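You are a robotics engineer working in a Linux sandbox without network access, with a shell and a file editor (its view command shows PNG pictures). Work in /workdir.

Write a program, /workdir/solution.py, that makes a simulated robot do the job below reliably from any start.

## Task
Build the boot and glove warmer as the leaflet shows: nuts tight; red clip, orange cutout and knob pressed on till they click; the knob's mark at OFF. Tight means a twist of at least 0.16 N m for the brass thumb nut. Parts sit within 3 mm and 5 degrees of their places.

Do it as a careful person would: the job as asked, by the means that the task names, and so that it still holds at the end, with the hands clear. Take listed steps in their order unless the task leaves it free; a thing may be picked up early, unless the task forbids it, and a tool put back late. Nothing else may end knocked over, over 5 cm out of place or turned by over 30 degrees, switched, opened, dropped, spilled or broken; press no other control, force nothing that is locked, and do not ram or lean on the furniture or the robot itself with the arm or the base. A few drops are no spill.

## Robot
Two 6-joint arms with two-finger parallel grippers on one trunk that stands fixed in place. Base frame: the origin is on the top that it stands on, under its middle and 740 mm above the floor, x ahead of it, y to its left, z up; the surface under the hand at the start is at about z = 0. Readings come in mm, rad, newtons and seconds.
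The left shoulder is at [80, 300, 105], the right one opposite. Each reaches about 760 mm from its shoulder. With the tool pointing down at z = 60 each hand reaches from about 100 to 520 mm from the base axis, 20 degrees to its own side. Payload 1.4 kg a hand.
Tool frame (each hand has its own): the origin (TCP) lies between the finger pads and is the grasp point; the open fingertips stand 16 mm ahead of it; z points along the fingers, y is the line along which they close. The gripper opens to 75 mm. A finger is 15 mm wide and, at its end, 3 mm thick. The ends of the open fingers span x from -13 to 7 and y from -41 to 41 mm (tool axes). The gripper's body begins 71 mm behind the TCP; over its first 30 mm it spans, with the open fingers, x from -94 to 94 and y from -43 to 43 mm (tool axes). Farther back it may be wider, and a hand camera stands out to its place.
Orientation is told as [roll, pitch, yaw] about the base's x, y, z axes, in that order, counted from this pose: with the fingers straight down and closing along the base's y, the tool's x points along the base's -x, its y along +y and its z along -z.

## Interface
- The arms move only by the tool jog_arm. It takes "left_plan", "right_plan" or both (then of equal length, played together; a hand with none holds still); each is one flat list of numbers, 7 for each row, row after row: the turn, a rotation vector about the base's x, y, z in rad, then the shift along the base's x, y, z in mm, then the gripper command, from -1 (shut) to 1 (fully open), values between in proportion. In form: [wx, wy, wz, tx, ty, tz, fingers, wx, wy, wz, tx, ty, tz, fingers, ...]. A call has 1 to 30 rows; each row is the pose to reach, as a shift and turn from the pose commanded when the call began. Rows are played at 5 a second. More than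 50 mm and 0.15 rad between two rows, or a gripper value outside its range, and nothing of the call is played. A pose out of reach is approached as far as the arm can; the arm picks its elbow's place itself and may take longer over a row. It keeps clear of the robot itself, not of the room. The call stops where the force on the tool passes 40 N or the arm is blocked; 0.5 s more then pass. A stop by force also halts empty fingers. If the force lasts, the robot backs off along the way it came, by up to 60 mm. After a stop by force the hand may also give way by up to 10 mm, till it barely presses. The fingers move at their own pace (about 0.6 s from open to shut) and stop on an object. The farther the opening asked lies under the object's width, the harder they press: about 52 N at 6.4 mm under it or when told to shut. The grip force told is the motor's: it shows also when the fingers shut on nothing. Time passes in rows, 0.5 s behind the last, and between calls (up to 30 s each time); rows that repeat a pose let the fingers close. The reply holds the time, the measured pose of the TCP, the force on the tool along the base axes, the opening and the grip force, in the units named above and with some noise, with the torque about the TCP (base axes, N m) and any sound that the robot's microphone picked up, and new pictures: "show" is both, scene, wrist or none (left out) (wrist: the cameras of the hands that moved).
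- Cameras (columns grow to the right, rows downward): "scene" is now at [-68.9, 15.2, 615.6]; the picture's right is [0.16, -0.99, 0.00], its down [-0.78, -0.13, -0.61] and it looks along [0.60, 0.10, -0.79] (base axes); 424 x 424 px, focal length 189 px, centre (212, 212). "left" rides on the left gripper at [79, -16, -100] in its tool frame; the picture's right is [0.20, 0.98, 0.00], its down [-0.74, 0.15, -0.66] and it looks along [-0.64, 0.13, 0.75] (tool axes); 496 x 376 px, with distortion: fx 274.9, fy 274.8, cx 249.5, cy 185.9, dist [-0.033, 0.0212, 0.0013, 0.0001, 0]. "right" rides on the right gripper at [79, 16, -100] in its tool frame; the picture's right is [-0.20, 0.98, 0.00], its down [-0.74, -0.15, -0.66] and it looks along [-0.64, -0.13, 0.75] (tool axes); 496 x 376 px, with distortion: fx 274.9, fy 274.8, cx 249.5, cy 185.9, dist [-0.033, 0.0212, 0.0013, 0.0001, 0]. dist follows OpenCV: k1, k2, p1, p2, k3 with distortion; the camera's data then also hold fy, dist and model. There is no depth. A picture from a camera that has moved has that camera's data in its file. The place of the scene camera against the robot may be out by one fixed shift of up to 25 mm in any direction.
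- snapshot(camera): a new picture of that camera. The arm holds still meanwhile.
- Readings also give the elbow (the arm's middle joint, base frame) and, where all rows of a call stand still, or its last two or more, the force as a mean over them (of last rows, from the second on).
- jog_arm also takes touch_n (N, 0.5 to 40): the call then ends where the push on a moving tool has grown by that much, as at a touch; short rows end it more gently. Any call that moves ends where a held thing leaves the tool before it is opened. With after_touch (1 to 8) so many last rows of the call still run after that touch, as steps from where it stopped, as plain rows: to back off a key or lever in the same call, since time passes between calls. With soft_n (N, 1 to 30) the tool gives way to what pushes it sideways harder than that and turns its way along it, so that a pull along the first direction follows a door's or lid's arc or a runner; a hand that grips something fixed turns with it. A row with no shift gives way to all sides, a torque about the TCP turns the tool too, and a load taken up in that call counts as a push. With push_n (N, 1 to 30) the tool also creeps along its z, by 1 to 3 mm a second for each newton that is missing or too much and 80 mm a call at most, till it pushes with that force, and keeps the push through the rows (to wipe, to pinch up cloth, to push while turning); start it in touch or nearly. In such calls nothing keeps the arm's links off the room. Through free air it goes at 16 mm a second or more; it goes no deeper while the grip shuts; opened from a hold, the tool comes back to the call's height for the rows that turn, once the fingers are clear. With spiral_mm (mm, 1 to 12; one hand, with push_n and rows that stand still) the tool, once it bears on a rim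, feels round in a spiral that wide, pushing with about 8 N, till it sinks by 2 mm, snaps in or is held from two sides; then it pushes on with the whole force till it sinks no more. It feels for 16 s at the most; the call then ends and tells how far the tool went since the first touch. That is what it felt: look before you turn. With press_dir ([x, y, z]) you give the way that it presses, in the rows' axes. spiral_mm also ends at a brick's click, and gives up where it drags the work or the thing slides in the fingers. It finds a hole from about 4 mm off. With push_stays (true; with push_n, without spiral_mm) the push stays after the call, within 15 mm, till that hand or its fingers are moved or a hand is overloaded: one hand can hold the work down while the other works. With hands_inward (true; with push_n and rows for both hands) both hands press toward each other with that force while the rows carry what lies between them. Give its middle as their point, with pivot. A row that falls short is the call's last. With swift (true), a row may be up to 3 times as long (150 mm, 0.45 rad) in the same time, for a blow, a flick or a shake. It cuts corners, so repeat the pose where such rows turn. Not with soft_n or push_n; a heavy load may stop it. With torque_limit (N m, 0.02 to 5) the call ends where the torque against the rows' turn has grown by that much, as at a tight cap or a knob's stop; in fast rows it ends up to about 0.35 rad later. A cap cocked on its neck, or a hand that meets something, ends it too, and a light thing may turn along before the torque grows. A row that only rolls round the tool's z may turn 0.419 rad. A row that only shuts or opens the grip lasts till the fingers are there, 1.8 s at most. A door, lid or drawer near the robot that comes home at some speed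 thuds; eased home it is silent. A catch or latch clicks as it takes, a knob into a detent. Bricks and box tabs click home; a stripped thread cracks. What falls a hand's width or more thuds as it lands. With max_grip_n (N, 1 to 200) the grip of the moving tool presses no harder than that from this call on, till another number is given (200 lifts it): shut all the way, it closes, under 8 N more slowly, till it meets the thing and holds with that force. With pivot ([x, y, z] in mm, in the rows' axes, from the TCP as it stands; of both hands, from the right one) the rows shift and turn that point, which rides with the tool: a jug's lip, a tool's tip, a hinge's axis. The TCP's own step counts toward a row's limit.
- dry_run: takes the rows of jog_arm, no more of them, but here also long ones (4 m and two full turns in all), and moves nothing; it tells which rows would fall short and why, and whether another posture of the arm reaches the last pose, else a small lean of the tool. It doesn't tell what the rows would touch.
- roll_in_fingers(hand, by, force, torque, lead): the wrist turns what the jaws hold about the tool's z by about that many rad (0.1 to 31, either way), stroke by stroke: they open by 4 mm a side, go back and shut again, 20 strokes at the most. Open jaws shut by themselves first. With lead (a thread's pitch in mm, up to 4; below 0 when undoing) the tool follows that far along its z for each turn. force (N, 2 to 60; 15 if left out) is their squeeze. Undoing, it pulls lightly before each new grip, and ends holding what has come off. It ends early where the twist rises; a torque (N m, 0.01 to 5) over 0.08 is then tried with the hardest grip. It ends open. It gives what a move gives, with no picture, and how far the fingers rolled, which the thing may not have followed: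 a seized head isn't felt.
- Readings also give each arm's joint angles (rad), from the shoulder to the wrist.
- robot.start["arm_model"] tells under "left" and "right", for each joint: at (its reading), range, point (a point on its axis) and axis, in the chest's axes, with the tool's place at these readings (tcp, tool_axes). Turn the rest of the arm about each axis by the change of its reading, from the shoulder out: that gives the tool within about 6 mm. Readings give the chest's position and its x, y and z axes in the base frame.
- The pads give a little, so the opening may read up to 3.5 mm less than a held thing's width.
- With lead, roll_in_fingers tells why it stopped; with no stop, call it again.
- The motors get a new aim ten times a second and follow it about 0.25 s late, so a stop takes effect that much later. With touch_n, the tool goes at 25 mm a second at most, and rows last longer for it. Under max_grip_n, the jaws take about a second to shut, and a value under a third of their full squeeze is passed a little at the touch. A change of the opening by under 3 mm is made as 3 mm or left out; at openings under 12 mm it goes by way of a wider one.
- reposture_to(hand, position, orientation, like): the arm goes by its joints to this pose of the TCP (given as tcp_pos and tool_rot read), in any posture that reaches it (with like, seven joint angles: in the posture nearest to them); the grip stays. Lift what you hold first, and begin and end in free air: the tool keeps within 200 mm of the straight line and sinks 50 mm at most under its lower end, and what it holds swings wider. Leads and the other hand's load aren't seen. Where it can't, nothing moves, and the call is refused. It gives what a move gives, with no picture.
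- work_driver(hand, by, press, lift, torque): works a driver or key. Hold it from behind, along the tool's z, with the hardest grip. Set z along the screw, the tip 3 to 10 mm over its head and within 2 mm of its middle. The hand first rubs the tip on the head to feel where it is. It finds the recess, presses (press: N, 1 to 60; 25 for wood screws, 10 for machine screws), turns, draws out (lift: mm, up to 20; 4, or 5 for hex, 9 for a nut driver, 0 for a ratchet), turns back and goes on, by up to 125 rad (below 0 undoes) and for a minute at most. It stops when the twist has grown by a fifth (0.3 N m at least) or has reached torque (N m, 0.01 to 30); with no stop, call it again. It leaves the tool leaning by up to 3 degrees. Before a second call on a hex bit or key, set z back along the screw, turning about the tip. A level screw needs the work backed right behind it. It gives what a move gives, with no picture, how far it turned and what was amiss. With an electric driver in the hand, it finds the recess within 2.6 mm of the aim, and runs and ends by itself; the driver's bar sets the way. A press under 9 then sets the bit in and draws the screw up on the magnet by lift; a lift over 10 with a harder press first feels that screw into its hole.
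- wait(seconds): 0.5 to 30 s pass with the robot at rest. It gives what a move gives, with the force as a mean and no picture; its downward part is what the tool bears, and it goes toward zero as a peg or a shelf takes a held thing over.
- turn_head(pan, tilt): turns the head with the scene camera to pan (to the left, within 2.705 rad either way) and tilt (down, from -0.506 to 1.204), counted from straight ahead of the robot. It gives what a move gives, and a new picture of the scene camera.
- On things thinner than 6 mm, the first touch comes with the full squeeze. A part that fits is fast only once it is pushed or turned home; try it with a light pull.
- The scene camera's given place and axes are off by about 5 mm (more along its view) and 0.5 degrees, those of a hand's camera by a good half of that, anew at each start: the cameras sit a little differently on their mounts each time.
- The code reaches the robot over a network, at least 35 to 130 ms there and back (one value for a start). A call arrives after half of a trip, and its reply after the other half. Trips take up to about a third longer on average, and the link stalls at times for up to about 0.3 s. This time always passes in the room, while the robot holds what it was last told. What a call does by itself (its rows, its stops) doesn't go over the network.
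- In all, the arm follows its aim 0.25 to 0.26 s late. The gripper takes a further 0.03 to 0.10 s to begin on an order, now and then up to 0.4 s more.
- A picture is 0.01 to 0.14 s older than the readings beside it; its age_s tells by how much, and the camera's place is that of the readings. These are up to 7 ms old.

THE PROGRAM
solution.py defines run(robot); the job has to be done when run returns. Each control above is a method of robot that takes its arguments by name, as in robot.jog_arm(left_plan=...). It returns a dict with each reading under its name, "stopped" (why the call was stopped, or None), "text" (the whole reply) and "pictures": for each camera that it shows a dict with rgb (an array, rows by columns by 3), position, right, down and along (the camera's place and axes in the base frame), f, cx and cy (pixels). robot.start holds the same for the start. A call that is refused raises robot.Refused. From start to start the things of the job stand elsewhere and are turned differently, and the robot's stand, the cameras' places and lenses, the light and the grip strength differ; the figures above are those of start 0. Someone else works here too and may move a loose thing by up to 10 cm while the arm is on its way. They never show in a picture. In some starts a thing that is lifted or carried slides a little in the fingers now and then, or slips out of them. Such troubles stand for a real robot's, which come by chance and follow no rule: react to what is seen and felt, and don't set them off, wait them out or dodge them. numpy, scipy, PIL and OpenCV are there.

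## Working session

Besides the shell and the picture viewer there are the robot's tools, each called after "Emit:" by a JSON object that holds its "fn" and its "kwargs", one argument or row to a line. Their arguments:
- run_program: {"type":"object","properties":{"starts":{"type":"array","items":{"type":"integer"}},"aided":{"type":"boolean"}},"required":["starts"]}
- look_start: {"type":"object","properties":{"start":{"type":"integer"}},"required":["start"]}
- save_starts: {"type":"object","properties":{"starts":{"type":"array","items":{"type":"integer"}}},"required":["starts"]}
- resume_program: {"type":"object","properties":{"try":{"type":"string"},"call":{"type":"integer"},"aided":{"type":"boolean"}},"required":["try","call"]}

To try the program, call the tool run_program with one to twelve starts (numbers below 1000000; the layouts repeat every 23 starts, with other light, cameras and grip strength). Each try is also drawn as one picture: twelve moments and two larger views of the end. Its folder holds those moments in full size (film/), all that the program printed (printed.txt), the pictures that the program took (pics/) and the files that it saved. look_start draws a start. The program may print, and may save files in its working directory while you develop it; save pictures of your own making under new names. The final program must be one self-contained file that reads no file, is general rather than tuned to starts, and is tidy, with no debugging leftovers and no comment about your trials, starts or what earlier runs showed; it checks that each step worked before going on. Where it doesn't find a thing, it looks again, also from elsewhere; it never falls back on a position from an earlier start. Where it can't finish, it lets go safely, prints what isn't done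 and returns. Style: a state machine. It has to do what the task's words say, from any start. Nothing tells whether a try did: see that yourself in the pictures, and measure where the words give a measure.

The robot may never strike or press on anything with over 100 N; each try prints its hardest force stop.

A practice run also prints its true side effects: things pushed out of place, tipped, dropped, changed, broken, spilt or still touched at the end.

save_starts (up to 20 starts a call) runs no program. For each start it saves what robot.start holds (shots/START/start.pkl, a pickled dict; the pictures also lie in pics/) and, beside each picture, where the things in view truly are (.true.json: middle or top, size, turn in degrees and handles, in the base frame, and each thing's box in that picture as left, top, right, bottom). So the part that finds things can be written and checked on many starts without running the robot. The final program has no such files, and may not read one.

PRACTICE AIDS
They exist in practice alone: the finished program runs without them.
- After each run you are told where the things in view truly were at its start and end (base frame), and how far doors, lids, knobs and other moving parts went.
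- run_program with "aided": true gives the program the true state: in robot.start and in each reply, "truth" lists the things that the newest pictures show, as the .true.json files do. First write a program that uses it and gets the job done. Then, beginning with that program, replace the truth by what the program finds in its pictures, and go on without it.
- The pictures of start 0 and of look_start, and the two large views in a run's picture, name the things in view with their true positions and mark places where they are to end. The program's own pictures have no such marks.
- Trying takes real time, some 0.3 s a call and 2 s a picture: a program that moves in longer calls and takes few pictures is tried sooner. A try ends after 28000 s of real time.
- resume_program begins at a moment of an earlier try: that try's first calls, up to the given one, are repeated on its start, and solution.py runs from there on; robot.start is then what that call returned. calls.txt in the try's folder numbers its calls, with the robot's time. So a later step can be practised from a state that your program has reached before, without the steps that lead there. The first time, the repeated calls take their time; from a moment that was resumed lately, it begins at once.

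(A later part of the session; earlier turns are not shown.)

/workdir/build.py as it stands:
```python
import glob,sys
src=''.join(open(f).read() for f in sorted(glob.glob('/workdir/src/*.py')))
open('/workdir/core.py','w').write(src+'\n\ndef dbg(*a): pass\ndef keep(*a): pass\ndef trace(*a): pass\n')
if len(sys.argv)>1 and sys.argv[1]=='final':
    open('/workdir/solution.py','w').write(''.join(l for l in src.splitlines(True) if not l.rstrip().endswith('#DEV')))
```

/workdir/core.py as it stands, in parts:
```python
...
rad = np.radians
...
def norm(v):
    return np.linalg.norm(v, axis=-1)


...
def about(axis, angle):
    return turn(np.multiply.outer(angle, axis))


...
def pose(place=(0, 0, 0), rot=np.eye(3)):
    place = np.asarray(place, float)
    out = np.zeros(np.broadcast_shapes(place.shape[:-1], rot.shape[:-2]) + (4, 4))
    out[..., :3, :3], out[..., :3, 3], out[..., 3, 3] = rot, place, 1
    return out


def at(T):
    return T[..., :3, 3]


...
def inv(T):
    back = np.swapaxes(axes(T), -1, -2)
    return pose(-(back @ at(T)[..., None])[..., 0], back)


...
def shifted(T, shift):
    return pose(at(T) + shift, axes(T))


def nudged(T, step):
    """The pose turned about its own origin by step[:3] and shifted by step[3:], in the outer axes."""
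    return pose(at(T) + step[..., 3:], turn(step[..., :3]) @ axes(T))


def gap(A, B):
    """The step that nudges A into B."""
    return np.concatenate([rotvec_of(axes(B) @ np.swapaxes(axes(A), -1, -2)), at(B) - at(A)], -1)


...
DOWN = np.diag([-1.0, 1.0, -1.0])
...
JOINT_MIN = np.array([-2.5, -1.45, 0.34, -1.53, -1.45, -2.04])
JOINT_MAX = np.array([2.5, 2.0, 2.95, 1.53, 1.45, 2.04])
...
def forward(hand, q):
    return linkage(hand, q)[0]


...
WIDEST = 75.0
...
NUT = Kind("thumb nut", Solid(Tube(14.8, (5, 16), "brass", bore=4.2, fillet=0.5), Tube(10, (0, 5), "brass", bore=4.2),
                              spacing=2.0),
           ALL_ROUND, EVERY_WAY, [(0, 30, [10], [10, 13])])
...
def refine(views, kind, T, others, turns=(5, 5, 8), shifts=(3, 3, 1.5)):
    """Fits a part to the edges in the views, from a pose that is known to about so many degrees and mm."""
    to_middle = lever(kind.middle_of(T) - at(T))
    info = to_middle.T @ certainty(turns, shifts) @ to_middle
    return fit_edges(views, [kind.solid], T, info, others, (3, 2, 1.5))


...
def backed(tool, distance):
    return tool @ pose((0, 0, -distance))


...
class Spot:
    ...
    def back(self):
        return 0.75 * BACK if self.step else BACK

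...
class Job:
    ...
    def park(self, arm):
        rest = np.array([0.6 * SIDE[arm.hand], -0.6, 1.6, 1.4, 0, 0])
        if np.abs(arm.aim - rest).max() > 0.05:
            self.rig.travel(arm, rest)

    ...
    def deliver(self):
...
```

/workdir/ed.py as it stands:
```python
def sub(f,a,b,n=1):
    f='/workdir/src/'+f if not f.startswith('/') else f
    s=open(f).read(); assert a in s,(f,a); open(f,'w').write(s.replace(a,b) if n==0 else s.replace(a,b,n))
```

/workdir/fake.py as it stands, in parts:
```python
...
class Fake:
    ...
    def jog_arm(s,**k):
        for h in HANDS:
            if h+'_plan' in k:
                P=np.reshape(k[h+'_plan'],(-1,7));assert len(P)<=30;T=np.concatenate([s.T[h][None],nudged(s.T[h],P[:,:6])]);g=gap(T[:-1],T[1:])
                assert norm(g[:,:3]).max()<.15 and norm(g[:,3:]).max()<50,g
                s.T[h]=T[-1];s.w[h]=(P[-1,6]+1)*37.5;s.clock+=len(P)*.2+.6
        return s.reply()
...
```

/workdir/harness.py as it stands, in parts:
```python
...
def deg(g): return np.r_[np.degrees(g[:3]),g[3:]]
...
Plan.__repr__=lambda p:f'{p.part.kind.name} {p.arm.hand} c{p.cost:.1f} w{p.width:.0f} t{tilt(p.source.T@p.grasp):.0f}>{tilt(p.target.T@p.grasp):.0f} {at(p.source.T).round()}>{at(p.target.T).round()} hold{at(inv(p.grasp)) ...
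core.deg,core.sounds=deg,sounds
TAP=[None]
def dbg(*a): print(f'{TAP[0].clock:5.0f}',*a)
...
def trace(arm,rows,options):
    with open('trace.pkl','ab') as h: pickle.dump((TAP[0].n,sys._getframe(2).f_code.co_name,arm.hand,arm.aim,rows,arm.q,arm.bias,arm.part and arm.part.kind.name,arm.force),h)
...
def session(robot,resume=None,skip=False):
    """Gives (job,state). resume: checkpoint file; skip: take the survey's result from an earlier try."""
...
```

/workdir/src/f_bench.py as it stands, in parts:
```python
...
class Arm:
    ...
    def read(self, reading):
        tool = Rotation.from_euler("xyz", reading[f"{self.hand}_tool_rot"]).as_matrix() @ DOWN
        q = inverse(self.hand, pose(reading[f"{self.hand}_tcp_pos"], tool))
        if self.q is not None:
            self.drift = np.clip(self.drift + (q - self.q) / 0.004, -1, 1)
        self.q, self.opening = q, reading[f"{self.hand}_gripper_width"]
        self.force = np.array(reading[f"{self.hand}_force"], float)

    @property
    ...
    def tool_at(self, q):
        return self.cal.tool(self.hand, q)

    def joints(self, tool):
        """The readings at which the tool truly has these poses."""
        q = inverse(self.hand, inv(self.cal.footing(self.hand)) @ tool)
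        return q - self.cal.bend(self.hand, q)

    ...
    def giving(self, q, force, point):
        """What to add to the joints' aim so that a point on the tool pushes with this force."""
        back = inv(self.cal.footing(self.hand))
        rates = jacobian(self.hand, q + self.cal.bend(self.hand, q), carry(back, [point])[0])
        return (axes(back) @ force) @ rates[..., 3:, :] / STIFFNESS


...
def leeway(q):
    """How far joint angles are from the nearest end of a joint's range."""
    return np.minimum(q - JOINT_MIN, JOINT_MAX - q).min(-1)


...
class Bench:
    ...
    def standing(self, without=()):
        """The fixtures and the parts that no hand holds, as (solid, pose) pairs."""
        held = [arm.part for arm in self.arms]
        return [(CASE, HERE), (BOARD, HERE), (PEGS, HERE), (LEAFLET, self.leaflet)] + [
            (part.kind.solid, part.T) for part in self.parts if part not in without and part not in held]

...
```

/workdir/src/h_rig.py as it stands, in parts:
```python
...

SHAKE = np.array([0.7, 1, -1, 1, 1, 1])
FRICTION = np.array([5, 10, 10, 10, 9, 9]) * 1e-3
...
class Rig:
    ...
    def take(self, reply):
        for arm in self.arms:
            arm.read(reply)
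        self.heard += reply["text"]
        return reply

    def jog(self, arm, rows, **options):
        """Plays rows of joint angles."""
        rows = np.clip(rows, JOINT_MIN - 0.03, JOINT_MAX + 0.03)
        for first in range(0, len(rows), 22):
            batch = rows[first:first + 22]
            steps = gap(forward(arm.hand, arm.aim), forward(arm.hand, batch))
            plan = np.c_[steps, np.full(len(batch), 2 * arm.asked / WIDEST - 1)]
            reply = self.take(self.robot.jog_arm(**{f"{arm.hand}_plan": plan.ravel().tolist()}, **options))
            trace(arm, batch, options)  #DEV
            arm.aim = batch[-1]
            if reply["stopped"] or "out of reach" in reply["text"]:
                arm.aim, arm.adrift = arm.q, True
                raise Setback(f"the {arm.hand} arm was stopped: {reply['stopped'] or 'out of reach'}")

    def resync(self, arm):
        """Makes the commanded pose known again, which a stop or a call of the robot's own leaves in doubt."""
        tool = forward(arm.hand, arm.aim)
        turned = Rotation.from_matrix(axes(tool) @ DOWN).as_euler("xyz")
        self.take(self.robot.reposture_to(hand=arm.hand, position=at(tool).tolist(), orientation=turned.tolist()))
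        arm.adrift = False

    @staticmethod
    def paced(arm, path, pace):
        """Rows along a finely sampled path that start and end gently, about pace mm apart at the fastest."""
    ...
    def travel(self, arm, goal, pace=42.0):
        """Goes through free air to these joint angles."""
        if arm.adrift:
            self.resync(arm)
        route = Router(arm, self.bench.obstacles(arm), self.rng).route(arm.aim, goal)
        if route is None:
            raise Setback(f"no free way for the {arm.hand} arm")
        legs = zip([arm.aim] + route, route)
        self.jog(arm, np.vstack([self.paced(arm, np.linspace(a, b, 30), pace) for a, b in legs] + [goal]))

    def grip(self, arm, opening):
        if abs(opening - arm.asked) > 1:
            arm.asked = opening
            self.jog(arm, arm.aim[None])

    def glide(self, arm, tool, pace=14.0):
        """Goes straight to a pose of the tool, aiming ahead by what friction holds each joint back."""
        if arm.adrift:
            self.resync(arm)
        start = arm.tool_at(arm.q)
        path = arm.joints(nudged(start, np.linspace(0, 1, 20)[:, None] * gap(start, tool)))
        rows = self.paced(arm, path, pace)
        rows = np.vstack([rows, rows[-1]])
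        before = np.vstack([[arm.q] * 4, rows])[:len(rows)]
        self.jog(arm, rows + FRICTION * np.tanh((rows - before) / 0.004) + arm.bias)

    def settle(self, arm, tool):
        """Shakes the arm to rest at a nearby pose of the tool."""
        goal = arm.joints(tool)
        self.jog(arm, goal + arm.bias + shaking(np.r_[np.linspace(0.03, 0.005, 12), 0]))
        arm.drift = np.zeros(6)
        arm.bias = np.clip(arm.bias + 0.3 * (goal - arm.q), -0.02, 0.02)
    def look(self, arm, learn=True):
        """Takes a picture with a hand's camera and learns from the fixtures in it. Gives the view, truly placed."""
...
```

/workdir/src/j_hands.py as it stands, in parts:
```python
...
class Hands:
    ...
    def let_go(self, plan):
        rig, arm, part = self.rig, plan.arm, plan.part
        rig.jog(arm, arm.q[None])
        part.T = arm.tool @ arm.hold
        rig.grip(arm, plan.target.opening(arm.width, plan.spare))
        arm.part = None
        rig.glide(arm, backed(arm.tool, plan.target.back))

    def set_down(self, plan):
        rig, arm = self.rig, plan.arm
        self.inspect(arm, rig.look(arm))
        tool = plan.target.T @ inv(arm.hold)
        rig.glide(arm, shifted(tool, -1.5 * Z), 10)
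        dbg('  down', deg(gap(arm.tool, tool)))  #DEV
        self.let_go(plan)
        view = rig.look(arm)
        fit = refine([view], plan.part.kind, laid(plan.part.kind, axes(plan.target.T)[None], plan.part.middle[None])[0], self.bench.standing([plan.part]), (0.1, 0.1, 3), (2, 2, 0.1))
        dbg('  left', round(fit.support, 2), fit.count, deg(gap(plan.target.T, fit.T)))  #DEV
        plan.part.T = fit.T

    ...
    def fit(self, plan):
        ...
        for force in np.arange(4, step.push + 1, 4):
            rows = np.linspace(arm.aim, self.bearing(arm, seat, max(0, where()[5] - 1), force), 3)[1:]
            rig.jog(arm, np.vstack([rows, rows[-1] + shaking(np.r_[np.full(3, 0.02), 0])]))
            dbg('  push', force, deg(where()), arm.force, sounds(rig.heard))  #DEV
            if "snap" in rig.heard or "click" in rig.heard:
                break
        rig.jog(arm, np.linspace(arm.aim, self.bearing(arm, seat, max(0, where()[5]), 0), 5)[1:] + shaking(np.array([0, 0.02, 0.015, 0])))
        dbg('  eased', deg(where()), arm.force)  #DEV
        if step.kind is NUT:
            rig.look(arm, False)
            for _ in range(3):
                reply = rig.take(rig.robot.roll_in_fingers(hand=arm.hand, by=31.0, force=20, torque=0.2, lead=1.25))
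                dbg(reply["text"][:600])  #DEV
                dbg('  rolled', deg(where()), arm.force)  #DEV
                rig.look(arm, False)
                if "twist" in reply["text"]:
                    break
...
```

View /workdir/v/m.png

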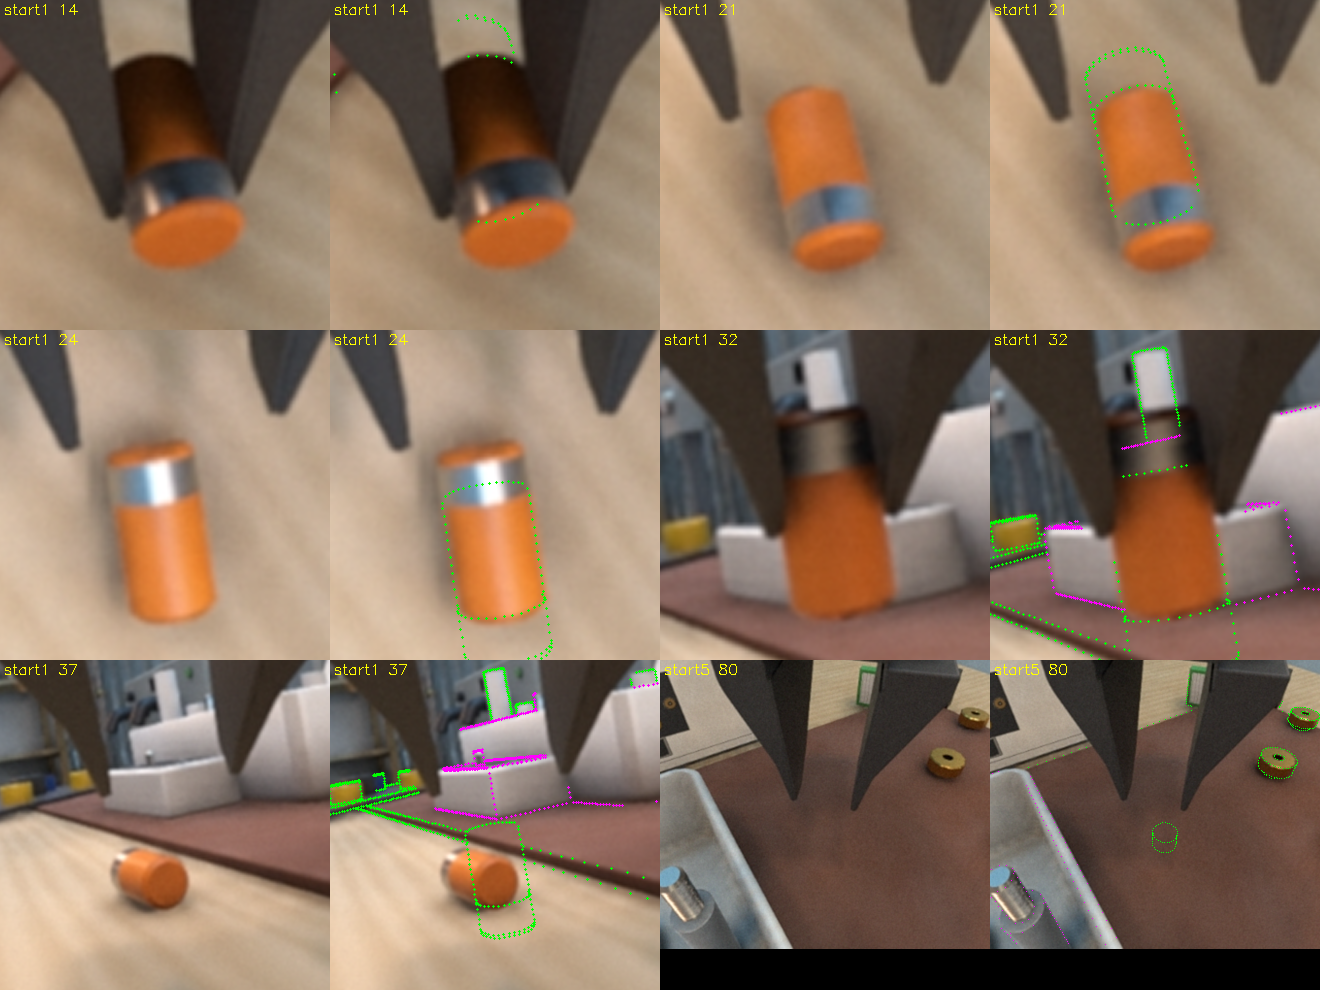

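```bash
cd /workdir && python3 - <<'E'
from ed import sub
f='h_rig.py'
s=open('/workdir/src/'+f).read()
a=s.index('    def jog(self');b=s.index('    def resync')
s=s[:a]+'''    def jog(self, arm, rows, **options):
        """Plays rows of joint angles, with more rows put in where two lie too far apart."""
        rows = list(np.clip(rows, JOINT_MIN - 0.03, JOINT_MAX + 0.03))
        longest = np.array([0.148, 49.0]) * (3 if options.get("swift") else 1)
        while rows:
            steps = gap(forward(arm.hand, arm.aim), forward(arm.hand, np.array(rows[:30])))
            count = np.argmax(np.r_[norm(steps[:, :3]) > 2.6, True][1:]) + 1
            strides = norm(np.diff(steps[:count], axis=0, prepend=np.zeros((1, 6))).reshape(-1, 2, 3))
            if (strides > longest).any():
                k = (strides > longest).any(1).argmax()
                rows.insert(k, (rows[k] + (rows[k - 1] if k else arm.aim)) / 2)
                continue
            plan = np.c_[steps[:count], np.full(count, 2 * arm.asked / WIDEST - 1)]
            reply = self.take(self.robot.jog_arm(**{f"{arm.hand}_plan": plan.ravel().tolist()}, **options))
            trace(arm, np.array(rows[:count]), options)  #DEV
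            arm.aim, rows = rows[count - 1], rows[count:]
            if reply["stopped"] or "out of reach" in reply["text"]:
                dbg('STOP', remarks(reply), arm.aim, arm.q)  #DEV
                arm.aim, arm.adrift = arm.q, True
                raise Stop(f"the {arm.hand} arm was stopped: {reply['stopped'] or 'out of reach'}")

'''+s[b:]
s=s.replace('''SHAKE = np''','''class Stop(Setback):
    """The robot ended a move early."""


SHAKE = np''')
s=s.replace('''        if arm.adrift:
            self.resync(arm)
        start = arm.tool_at(arm.q)
        path = arm.joints(nudged(start, np.linspace(0, 1, 20)[:, None] * gap(start, tool)))
        rows = self.paced(arm, path, pace)
        rows = np.vstack([rows, rows[-1]])
        before = np.vstack([[arm.q] * 4, rows])[:len(rows)]
        self.jog(arm, rows + FRICTION * np.tanh((rows - before) / 0.004) + arm.bias)
''','''        start = arm.tool_at(arm.q)
        path = arm.joints(nudged(start, np.linspace(0, 1, 20)[:, None] * gap(start, tool)))
        self.follow(arm, self.paced(arm, path, pace))

    def follow(self, arm, rows, extra=0.0, **options):
        """Plays rows, aiming ahead by what friction holds each joint back."""
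        if arm.adrift:
            self.resync(arm)
        rows = np.vstack([rows, rows[-1]])
        before = np.vstack([[arm.q] * 3, rows])[:len(rows)]
        self.jog(arm, rows + FRICTION * np.tanh((rows - before) / 0.004) + arm.bias + extra, **options)
''').replace('''"""Goes straight to a pose of the tool, aiming ahead by what friction holds each joint back."""''','''"""Goes straight to a pose of the tool."""''')
open('/workdir/src/'+f,'w').write(s)
sub('f_bench.py','''        self.force = np.array(reading[f"{self.hand}_force"], float)
''','''        self.force, self.moment = (np.array(reading[f"{self.hand}_{name}"], float) for name in ("force", "moment"))
''')
sub('/workdir/harness.py',"core.deg,core.sounds=deg,sounds","""def remarks(r): return [l for l in r['text'].splitlines() if not re.match('left_|right_|clock|chest|head |truth',l)]
core.deg,core.sounds,core.remarks=deg,sounds,remarks""")
s=open('/workdir/src/j_hands.py').read()
a=s.index('        if step.kind is NUT');b=s.index('        self.let_go(plan)\n        view = rig.look(arm)\n        fit = refine([view], step.kind')
open('/workdir/src/j_hands.py','w').write(s[:a]+s[b:])
E
python3 build.py
cat > solution.py <<'E'
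import sys,os
os.environ['OPENBLAS_NUM_THREADS']='1'
sys.path.insert(0,'/workdir')
from harness import *
np.set_printoptions(precision=2)
def strokes(job,part,n,sense=-1,grip=15,push=3):
    rig=job.rig;seat=part.step.seat
    arm=min(rig.arms,key=lambda a:norm(a.root-at(seat)))
    for a in rig.arms:
        if a is not arm: job.park(a)
    g=pose(10*Z-DOWN@(0,0,11),DOWN)
    th=rad(np.arange(-180,181,2.));z=7.
    def tool(t,z): return shifted(seat,z*Z)@pose(rot=about(Z,t))@g
    ok=th[leeway(arm.joints(tool(th,z)))>.1];lo,hi=ok.min(),ok.max();dbg('range',lo,hi)
    if sense>0: lo,hi=hi,lo
    rig.grip(arm,44);rig.travel(arm,arm.joints(backed(tool(hi,z),28)))
    def see():
        v=rig.look(arm,False);f=refine([v],NUT,shifted(seat,z*Z),job.bench.standing([part]),1,(1,1,3))
        tr=[(t['centre'],t['yaw'],t['tilt']) for t in TAP[0].fresh if 'nut' in t['name'] or 'case' in t['name'] or 'deck' in t['name']]
        dbg('see',round(f.support,2),deg(gap(seat,f.T)),tr);return at(f.T)[2]-at(seat)[2]
    z=see();rig.glide(arm,tool(hi,z))
    for k in range(n):
        arm.asked=0;rig.jog(arm,arm.aim[None],max_grip_n=grip)
        dbg('closed',arm.opening,TAP[0].last[arm.hand+'_gripper_force'],deg(gap(tool(hi,z),arm.tool)),arm.force)
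        start=inv(seat)@arm.tool_at(arm.q)
        m=int(abs(hi-lo)/.12)+1;t=np.linspace(0,lo-hi,m+1)[1:]
        q=arm.joints(shifted(seat@pose(rot=about(Z,t))@start,np.outer(t*1.25/2/np.pi,Z)))
        ex=arm.giving(q,-push*Z,at(seat))
        try:
            for c in np.array_split(np.arange(m),2):
                rig.follow(arm,q[c],ex[np.r_[c,c[-1]]],torque_limit=.2)
                dbg(' turned',deg(gap(arm.tool_at(q[c[-1]]),arm.tool)),arm.force,arm.moment,remarks(TAP[0].last))
        except Stop: dbg(arm.force,arm.moment);rig.resync(arm);rig.grip(arm,44);see();break
        rig.grip(arm,44)
        q=arm.joints(tool(np.linspace(lo,hi,16)[1:],z))
        rig.follow(arm,q,swift=True);dbg(' back',deg(gap(tool(hi,z),arm.tool)))
        z=see()
    rig.glide(arm,backed(arm.tool,30))
def run(robot):
    job,state=session(robot,'/workdir/runs/013_start0/ck262.pkl')
    try:
        job.deliver()
        strokes(job,job.plan.part,12)
    except Exception: traceback.print_exc(file=sys.stdout)
E
```

```text
(no output)
```

Emit:
{"fn": "resume_program", "kwargs": {
  "try": "013_start0",
  "call": 262,
  "aided": true
}}

```text
start 0: the program ran to its end; ended at 675 s after 87 calls; force stops 0; side effects: none; picture: runs/014_start0/film.png
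truly, at the start (base frame, mm): white fan wheel middle [446.0, -179.0, 20.0], turned 9.0 degrees; copper heater block middle [455.0, -275.0, 26.0], turned -90.0 degrees; green dust filter middle [455.0, -330.0, 29.0], turned -90.0 degrees; black charcoal filter middle [519.0, -432.0, 23.0], turned -9.0 degrees; black warmer deck middle [261.0, 396.0, 22.0], turned 82.0 degrees; long air pipe middle [478.0, 452.0, 75.0], turned 67.0 degrees; blue boot nozzle middle [408.0, 388.0, 32.0], turned 70.0 degrees; short air pipe middle [496.0, 279.0, 51.0], turned 57.0 degrees; yellow glove nozzle middle [285.0, -285.0, 32.0], turned -90.0 degrees; long air pipe middle [421.0, 293.0, 81.0], turned -12.0 degrees; blue boot nozzle middle [389.0, 174.0, 32.0], turned 180.0 degrees; short air pipe middle [483.0, 45.0, 51.0], turned -63.0 degrees; yellow glove nozzle middle [285.0, -365.0, 32.0], turned -90.0 degrees; red fan clip middle [490.0, -79.0, 12.0], turned 125.0 degrees; orange thermal cutout middle [443.0, -376.0, 14.0], turned -137.0 degrees; brass thumb nut middle [460.0, -443.0, 8.0], turned 171.0 degrees
truly, at the end (base frame, mm): black warmer deck middle [344.0, 6.0, 82.0], turned -90.0 degrees; long air pipe middle [478.0, 452.0, 75.0], turned 67.0 degrees; blue boot nozzle middle [408.0, 388.0, 32.0], turned 70.0 degrees; short air pipe middle [496.0, 279.0, 51.0], turned 57.0 degrees; yellow glove nozzle middle [285.0, -285.0, 32.0], turned -90.0 degrees; long air pipe middle [421.0, 293.0, 81.0], turned -12.0 degrees; blue boot nozzle middle [389.0, 174.0, 32.0], turned 180.0 degrees; short air pipe middle [483.0, 45.0, 51.0], turned -62.0 degrees; yellow glove nozzle middle [285.0, -365.0, 32.0], turned -90.0 degrees; brass thumb nut middle [345.0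, -103.0, 80.0], turned -153.0 degrees; brass thumb nut middle [345.0, 113.0, 87.0], turned -136.0 degrees; white timer knob middle [235.0, 5.0, 46.0], turned -88.0 degrees; grey warmer case middle [320.0, 5.0, 47.0], turned -90.0 degrees; brown parts board middle [345.0, 5.0, 11.0], turned -90.0 degrees; warmer leaflet middle [618.0, 8.0, 133.0], turned -91.0 degrees
```

```bash
cd /workdir && grep -v '\[view' runs/014_start0/log.txt | sed -n '/range/,$p' | cut -c1-260
```

```text
  487 range -1.4311699866353502 2.652900463031381
  492 see 0.77 [ 0.31  0.15 -0.   -0.37  0.6   6.47] [([344.0, 6.0, 82.0], -90.0, 0), ([345.0, -103.0, 88.0], -82.0, 0), ([345.0, 113.0, 87.0], -136.0, 0)]
  496 closed 29.0 13.3 [-0.    0.    0.23  0.12  0.37 -1.18] [ 1.7  1.  -0.9]
  503  turned [-0.29  0.2   0.2  -0.84  0.6  -0.1 ] [2.2 0.7 3.1] [0.12 0.01 0.06] ["right joints allow a turn about the tool's z of: [2.094, -2.094]"]
  507  turned [ 0.08  0.16  0.5  -0.24  1.66 -0.95] [2.8 0.8 2.2] [ 0.03 -0.06  0.08] ["right joints allow a turn about the tool's z of: [0.0, -4.189]"]
  512  back [ 0.16  0.05  0.2   0.62  0.1  -0.18]
  512 see 0.71 [ 0.39  0.32 -0.   -0.21 -0.41  5.8 ] [([344.0, 6.0, 82.0], -90.0, 0), ([345.0, -103.0, 87.0], 44.0, 0), ([345.0, 113.0, 87.0], -136.0, 0)]
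  514 closed 28.0 10.1 [ 0.22 -0.09  0.17  0.4  -0.75  0.2 ] [0.1 1.  0.3]
  521  turned [-0.27 -0.06  0.38  0.45  0.66 -0.6 ] [-1.1 -0.6  2. ] [0.06 0.03 0.08] ["right joints allow a turn about the tool's z of: [2.094, -2.094]"]
  525  turned [-0.01  0.03  0.44 -1.    0.73 -1.1 ] [3.6 1.5 1.9] [-0.1   0.14  0.05] ["right joints allow a turn about the tool's z of: [0.0, -4.189]"]
  530  back [ 0.13 -0.   -0.14  1.55 -0.03  0.59]
  530 see 0.75 [ 0.17  0.44 -0.   -0.36 -0.54  5.05] [([344.0, 6.0, 82.0], -90.0, 0), ([345.0, -103.0, 86.0], 167.0, 0), ([345.0, 113.0, 87.0], -136.0, 0)]
  532 closed 28.7 11.0 [ 0.2   0.02  0.23  0.86 -0.71  0.56] [ 2.6  2.  -0.2]
  539  turned [ 0.02 -0.22  0.37  1.38  1.35 -0.54] [-2.7 -1.6  0. ] [-0.05 -0.17  0.09] ["right joints allow a turn about the tool's z of: [2.094, -2.094]"]
  543  turned [-0.18 -0.01  0.25 -1.01 -0.16 -1.09] [-0.9 -1.9  1.8] [-0.02  0.01  0.07] ["right joints allow a turn about the tool's z of: [0.0, -4.189]"]
  549  back [ 0.13 -0.03  0.08  0.37  0.88  0.52]
  549 see 0.75 [ 0.26  0.16 -0.   -0.02 -0.42  4.08] [([344.0, 6.0, 82.0], -90.0, 0), ([345.0, -103.0, 85.0], -59.0, 0), ([345.0, 113.0, 87.0], -136.0, 0)]
  551 closed 28.7 10.7 [ 0.2   0.02  0.32 -0.05 -0.05  0.62] [1.2 2.7 0.8]
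  558  turned [ 0.09 -0.44  0.2   1.8   1.74 -0.31] [0.4 0.9 1.2] [ 0.03 -0.04  0.04] ["right joints allow a turn about the tool's z of: [2.094, -2.094]"]
  562  turned [-0.48  0.07  0.65 -1.01 -0.4  -0.69] [2.2 2.1 2. ] [-0.12  0.03  0.02] ["right joints allow a turn about the tool's z of: [0.0, -4.189]"]
  568  back [ 0.1  -0.05  0.08  1.45 -0.04  0.33]
  568 see 0.73 [ 0.41  0.39 -0.   -0.32 -0.37  3.31] [([344.0, 6.0, 82.0], -90.0, 0), ([345.0, -103.0, 85.0], 76.0, 0), ([345.0, 113.0, 87.0], -136.0, 0)]
  570 closed 28.7 11.4 [ 0.07 -0.14  0.02  1.15 -0.86  0.19] [1.6 2.1 0.7]
  576  turned [-0.21  0.31  0.6  -0.12  0.51 -0.36] [-1.1  0.1  0.4] [ 0.01 -0.03  0.02] ["right joints allow a turn about the tool's z of: [2.094, -2.094]"]
  580  turned [-0.    0.03  0.56 -0.87  1.38 -0.99] [3.3 1.1 3.9] [-0.12  0.07  0.05] ["right joints allow a turn about the tool's z of: [0.0, -4.189]"]
  586  back [ 0.04  0.06 -0.03  1.45  0.18 -0.03]
  586 see 0.7 [ 0.22  0.28 -0.   -0.2  -0.52  2.87] [([344.0, 6.0, 82.0], -90.0, 0), ([345.0, -103.0, 84.0], -149.0, 0), ([345.0, 113.0, 87.0], -136.0, 0)]
  588 closed 28.7 9.3 [ 0.22 -0.18  0.13  1.37 -0.79  0.06] [1.2 2.3 0. ]
  595  turned [ 0.   -0.17  0.15  1.26  1.57 -0.51] [-3.3 -1.3  0.3] [-0.03 -0.13  0.05] ["right joints allow a turn about the tool's z of: [2.094, -2.094]"]
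  599  turned [-0.53  0.22  0.55 -1.1   0.09 -1.  ] [ 2.3 -0.4  4.1] [ 0.03 -0.13  0.01] ["right joints allow a turn about the tool's z of: [0.0, -4.189]"]
  605  back [ 0.04 -0.03  0.14  1.57 -0.46 -0.86]
  605 see 0.7 [ 0.6   0.15  0.    0.61 -0.37  1.4 ] [([344.0, 6.0, 82.0], -90.0, 0), ([345.0, -103.0, 83.0], -14.0, 0), ([345.0, 113.0, 87.0], -136.0, 0)]
  607 closed 28.7 13.8 [ 0.03 -0.22  0.15  1.42 -1.18  0.5 ] [2.6 3.1 0.9]
  612  turned [-0.23  0.16  0.21 -0.07  0.52 -0.67] [-6.5 -2.7  0.8] [-0.02 -0.18  0.07] ["right joints allow a turn about the tool's z of: [2.094, -2.094]"]
  616  turned [-0.13  0.13  0.4  -0.81  0.98 -1.21] [3.6 2.6 3.9] [-0.09  0.14  0.02] ["right joints allow a turn about the tool's z of: [0.0, -4.189]"]
  622  back [ 0.25 -0.01  0.03  1.28  0.33 -0.79]
  622 see 0.69 [ 0.3   0.53 -0.    0.02 -0.28  0.68] [([344.0, 6.0, 82.0], -90.0, 0), ([345.0, -103.0, 82.0], 121.0, 0), ([345.0, 113.0, 87.0], -136.0, 0)]
  624 closed 28.7 10.5 [ 0.21 -0.09  0.31  1.14 -0.62  0.73] [-0.2  0.5  0.2]
  631  turned [ 0.2  -0.31  0.44  0.63  1.42 -0.86] [-2.6 -2.3  0.8] [-0.06 -0.12  0.1 ] ["right joints allow a turn about the tool's z of: [2.094, -2.094]"]
  635  turned [-0.23  0.04  0.61 -0.72  0.14 -1.35] [3.6 1.9 2.7] [-0.12  0.15  0.05] ["right joints allow a turn about the tool's z of: [0.0, -4.189]"]
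  640  back [ 0.11 -0.17  0.25  0.72  0.3  -0.18]
  640 see 0.69 [ 0.47  0.46  0.    0.38 -0.4  -0.54] [([344.0, 6.0, 82.0], -90.0, 0), ([345.0, -103.0, 81.0], -103.0, 0), ([345.0, 113.0, 87.0], -136.0, 0)]
  642 closed 28.3 13.4 [ 0.15 -0.2   0.14  0.67 -0.37  0.66] [-0.3  0.4  0.4]
  649  turned [ 0.02 -0.22  0.55  0.53  0.84 -0.49] [-4.6 -1.8  0.4] [-0.05 -0.11  0.05] ["right joints allow a turn about the tool's z of: [2.094, -2.094]"]
  653  turned [-0.23  0.05  0.5  -0.86  0.6  -1.01] [4.5 1.1 3.6] [-0.08  0.14  0.04] ["right joints allow a turn about the tool's z of: [0.0, -4.189]"]
  659  back [ 0.23 -0.05  0.2   0.36  0.46 -1.06]
  659 see 0.71 [ 0.18  0.63 -0.    0.11 -0.27 -1.35] [([344.0, 6.0, 82.0], -90.0, 0), ([345.0, -103.0, 81.0], 31.0, 0), ([345.0, 113.0, 87.0], -136.0, 0)]
  661 closed 28.7 9.4 [ 0.18 -0.06  0.14 -0.05 -0.41  0.05] [2.2 2.8 1.3]
  668  turned [ 0.13 -0.28  0.15  1.8   1.86 -0.36] [ 1.6 -0.1  1.9] [-0.03 -0.07  0.05] ["right joints allow a turn about the tool's z of: [2.094, -2.094]"]
  672 STOP ["right joints allow a turn about the tool's z of: [0.524, -3.665]", 'stopped in row 14 (right hand): the torque grew by the amount asked; the commanded pose is now the measured one'] [ 0.47  0.26  1.69  1.24  0.01 -1.92] [ 0.46  0.34  1.57  1.26 -0
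  672 [-1.2 -1.5 -0.6] [-0.05  0.02  0.03]
  673 see 0.67 [-0.4  -0.34  0.   -0.75  0.32 -1.64] [([344.0, 6.0, 82.0], -90.0, 0), ([345.0, -103.0, 80.0], -153.0, 0), ([345.0, 113.0, 87.0], -136.0, 0)]
```

```bash
cd /workdir && ls -la . src && wc -l src/*.py && cat build.py ed.py
```

```text
.:
total 56460
drwxr-xr-x 10 agent agent     4096 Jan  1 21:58 .
drwxr-xr-x 22 root  root      4096 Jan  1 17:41 ..
drwxr-xr-x  2 agent agent     4096 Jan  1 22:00 __pycache__
-rw-r--r--  1 agent agent      161 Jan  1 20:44 all3.sh
-rw-r--r--  1 agent agent      364 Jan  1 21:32 build.py
-rw-r--r--  1 agent agent      879 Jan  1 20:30 c1.py
-rw-r--r--  1 agent agent     1698 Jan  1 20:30 c2.py
-rw-r--r--  1 agent agent     1260 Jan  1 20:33 c3.py
-rw-r--r--  1 agent agent     1183 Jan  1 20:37 c4.py
-rw-r--r--  1 agent agent      769 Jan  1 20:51 c5.py
-rw-r--r--  1 agent agent     1732 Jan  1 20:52 c6.py
-rw-r--r--  1 agent agent     9722 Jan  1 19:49 cams5.pkl
drwxr-xr-x  2 agent agent     4096 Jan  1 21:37 ck
-rw-r--r--  1 agent agent 14243273 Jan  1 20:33 cols.pkl
-rw-r--r--  1 agent agent    99208 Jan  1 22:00 core.py
-rw-r--r--  1 agent agent      825 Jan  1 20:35 d1.py
-rw-r--r--  1 agent agent      488 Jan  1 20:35 d2.py
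-rw-r--r--  1 agent agent     1570 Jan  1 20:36 d3.py
-rw-r--r--  1 agent agent      867 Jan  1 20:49 d4.py
-rw-r--r--  1 agent agent      830 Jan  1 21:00 d5.py
-rw-r--r--  1 agent agent     1768 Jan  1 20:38 data.py
-rw-r--r--  1 agent agent     2504 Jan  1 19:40 dev.py
-rw-r--r--  1 agent agent     1912 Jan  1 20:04 e1.py
-rw-r--r--  1 agent agent     1075 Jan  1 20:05 e2.py
-rw-r--r--  1 agent agent     1506 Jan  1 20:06 e3.py
-rw-r--r--  1 agent agent      278 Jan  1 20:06 e4.py
-rw-r--r--  1 agent agent      365 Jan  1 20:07 e5.py
-rw-r--r--  1 agent agent      183 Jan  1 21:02 ed.py
-rw-r--r--  1 agent agent     1956 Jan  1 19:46 errfit.py
-rw-r--r--  1 agent agent      407 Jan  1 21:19 f1.py
-rw-r--r--  1 agent agent     1385 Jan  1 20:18 fake.py
-rw-r--r--  1 agent agent     3744 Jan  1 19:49 fitgeo.py
-rw-r--r--  1 agent agent     3674 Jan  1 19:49 geo.py
-rw-r--r--  1 agent agent     4448 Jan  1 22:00 harness.py
-rw-r--r--  1 agent agent     1618 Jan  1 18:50 kin.py
-rw-r--r--  1 agent agent      879 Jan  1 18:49 kin0.py
-rw-r--r--  1 agent agent      707 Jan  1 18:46 mk.py
-rw-r--r--  1 agent agent      953 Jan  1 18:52 mont.py
-rw-r--r--  1 agent agent     1308 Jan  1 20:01 old.py
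-rw-r--r--  1 agent agent     2436 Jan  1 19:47 ortho.py
-rw-r--r--  1 agent agent     1780 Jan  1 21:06 p1.py
-rw-r--r--  1 agent agent     1212 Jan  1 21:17 p2.py
-rw-r--r--  1 agent agent      695 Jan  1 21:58 p3.py
drwxr-xr-x  2 agent agent     4096 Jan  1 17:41 pics
drwxr-xr-x 42 agent agent     4096 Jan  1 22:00 runs
-rw-r--r--  1 agent agent     4598 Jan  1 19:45 sfm.py
drwxr-xr-x 42 agent agent     4096 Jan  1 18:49 shots
-rw-r--r--  1 agent agent     2259 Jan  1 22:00 solution.py
drwxr-xr-x  2 agent agent     4096 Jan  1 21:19 src
drwxr-xr-x  3 agent agent     4096 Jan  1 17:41 start0
-rw-r--r--  1 agent agent      728 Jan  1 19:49 t1.py
-rw-r--r--  1 agent agent      994 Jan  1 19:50 t2.py
-rw-r--r--  1 agent agent      832 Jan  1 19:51 t3.py
-rw-r--r--  1 agent agent      978 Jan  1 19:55 t4.py
-rw-r--r--  1 agent agent      764 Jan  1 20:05 t5.py
-rw-r--r--  1 agent agent     1247 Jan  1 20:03 t6.py
-rw-r--r--  1 agent agent      312 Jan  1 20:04 t7.py
-rw-r--r--  1 agent agent      579 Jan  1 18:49 tab.py
drwxr-xr-x  2 agent agent     4096 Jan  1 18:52 v
-rw-r--r--  1 agent agent 43210054 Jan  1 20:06 v6.pkl
-rw-r--r--  1 agent agent     1922 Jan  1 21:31 vw.py

src:
total 128
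drwxr-xr-x  2 agent agent  4096 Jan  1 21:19 .
drwxr-xr-x 10 agent agent  4096 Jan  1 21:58 ..
-rw-r--r--  1 agent agent  5746 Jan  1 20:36 a_head.py
-rw-r--r--  1 agent agent  2556 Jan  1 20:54 a_hue.py
-rw-r--r--  1 agent agent 11575 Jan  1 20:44 b_solid.py
-rw-r--r--  1 agent agent 12576 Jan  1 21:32 c_models.py
-rw-r--r--  1 agent agent 15888 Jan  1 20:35 d_view.py
-rw-r--r--  1 agent agent 13235 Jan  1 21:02 e_detect.py
-rw-r--r--  1 agent agent  7519 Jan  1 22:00 f_bench.py
-rw-r--r--  1 agent agent  8637 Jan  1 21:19 g_plan.py
-rw-r--r--  1 agent agent  7684 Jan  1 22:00 h_rig.py
-rw-r--r--  1 agent agent  8502 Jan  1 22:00 j_hands.py
-rw-r--r--  1 agent agent  5231 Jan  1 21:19 k_job.py
  171 src/a_head.py
   47 src/a_hue.py
  227 src/b_solid.py
  224 src/c_models.py
  296 src/d_view.py
  249 src/e_detect.py
  178 src/f_bench.py
  173 src/g_plan.py
  156 src/h_rig.py
  165 src/j_hands.py
  118 src/k_job.py
 2004 total
import glob,sys
src=''.join(open(f).read() for f in sorted(glob.glob('/workdir/src/*.py')))
open('/workdir/core.py','w').write(src+'\n\ndef dbg(*a): pass\ndef keep(*a): pass\ndef trace(*a): pass\n')
if len(sys.argv)>1 and sys.argv[1]=='final':
    open('/workdir/solution.py','w').write(''.join(l for l in src.splitlines(True) if not l.rstrip().endswith('#DEV')))
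def sub(f,a,b,n=1):
    f='/workdir/src/'+f if not f.startswith('/') else f
    s=open(f).read(); assert a in s,(f,a); open(f,'w').write(s.replace(a,b) if n==0 else s.replace(a,b,n))
```

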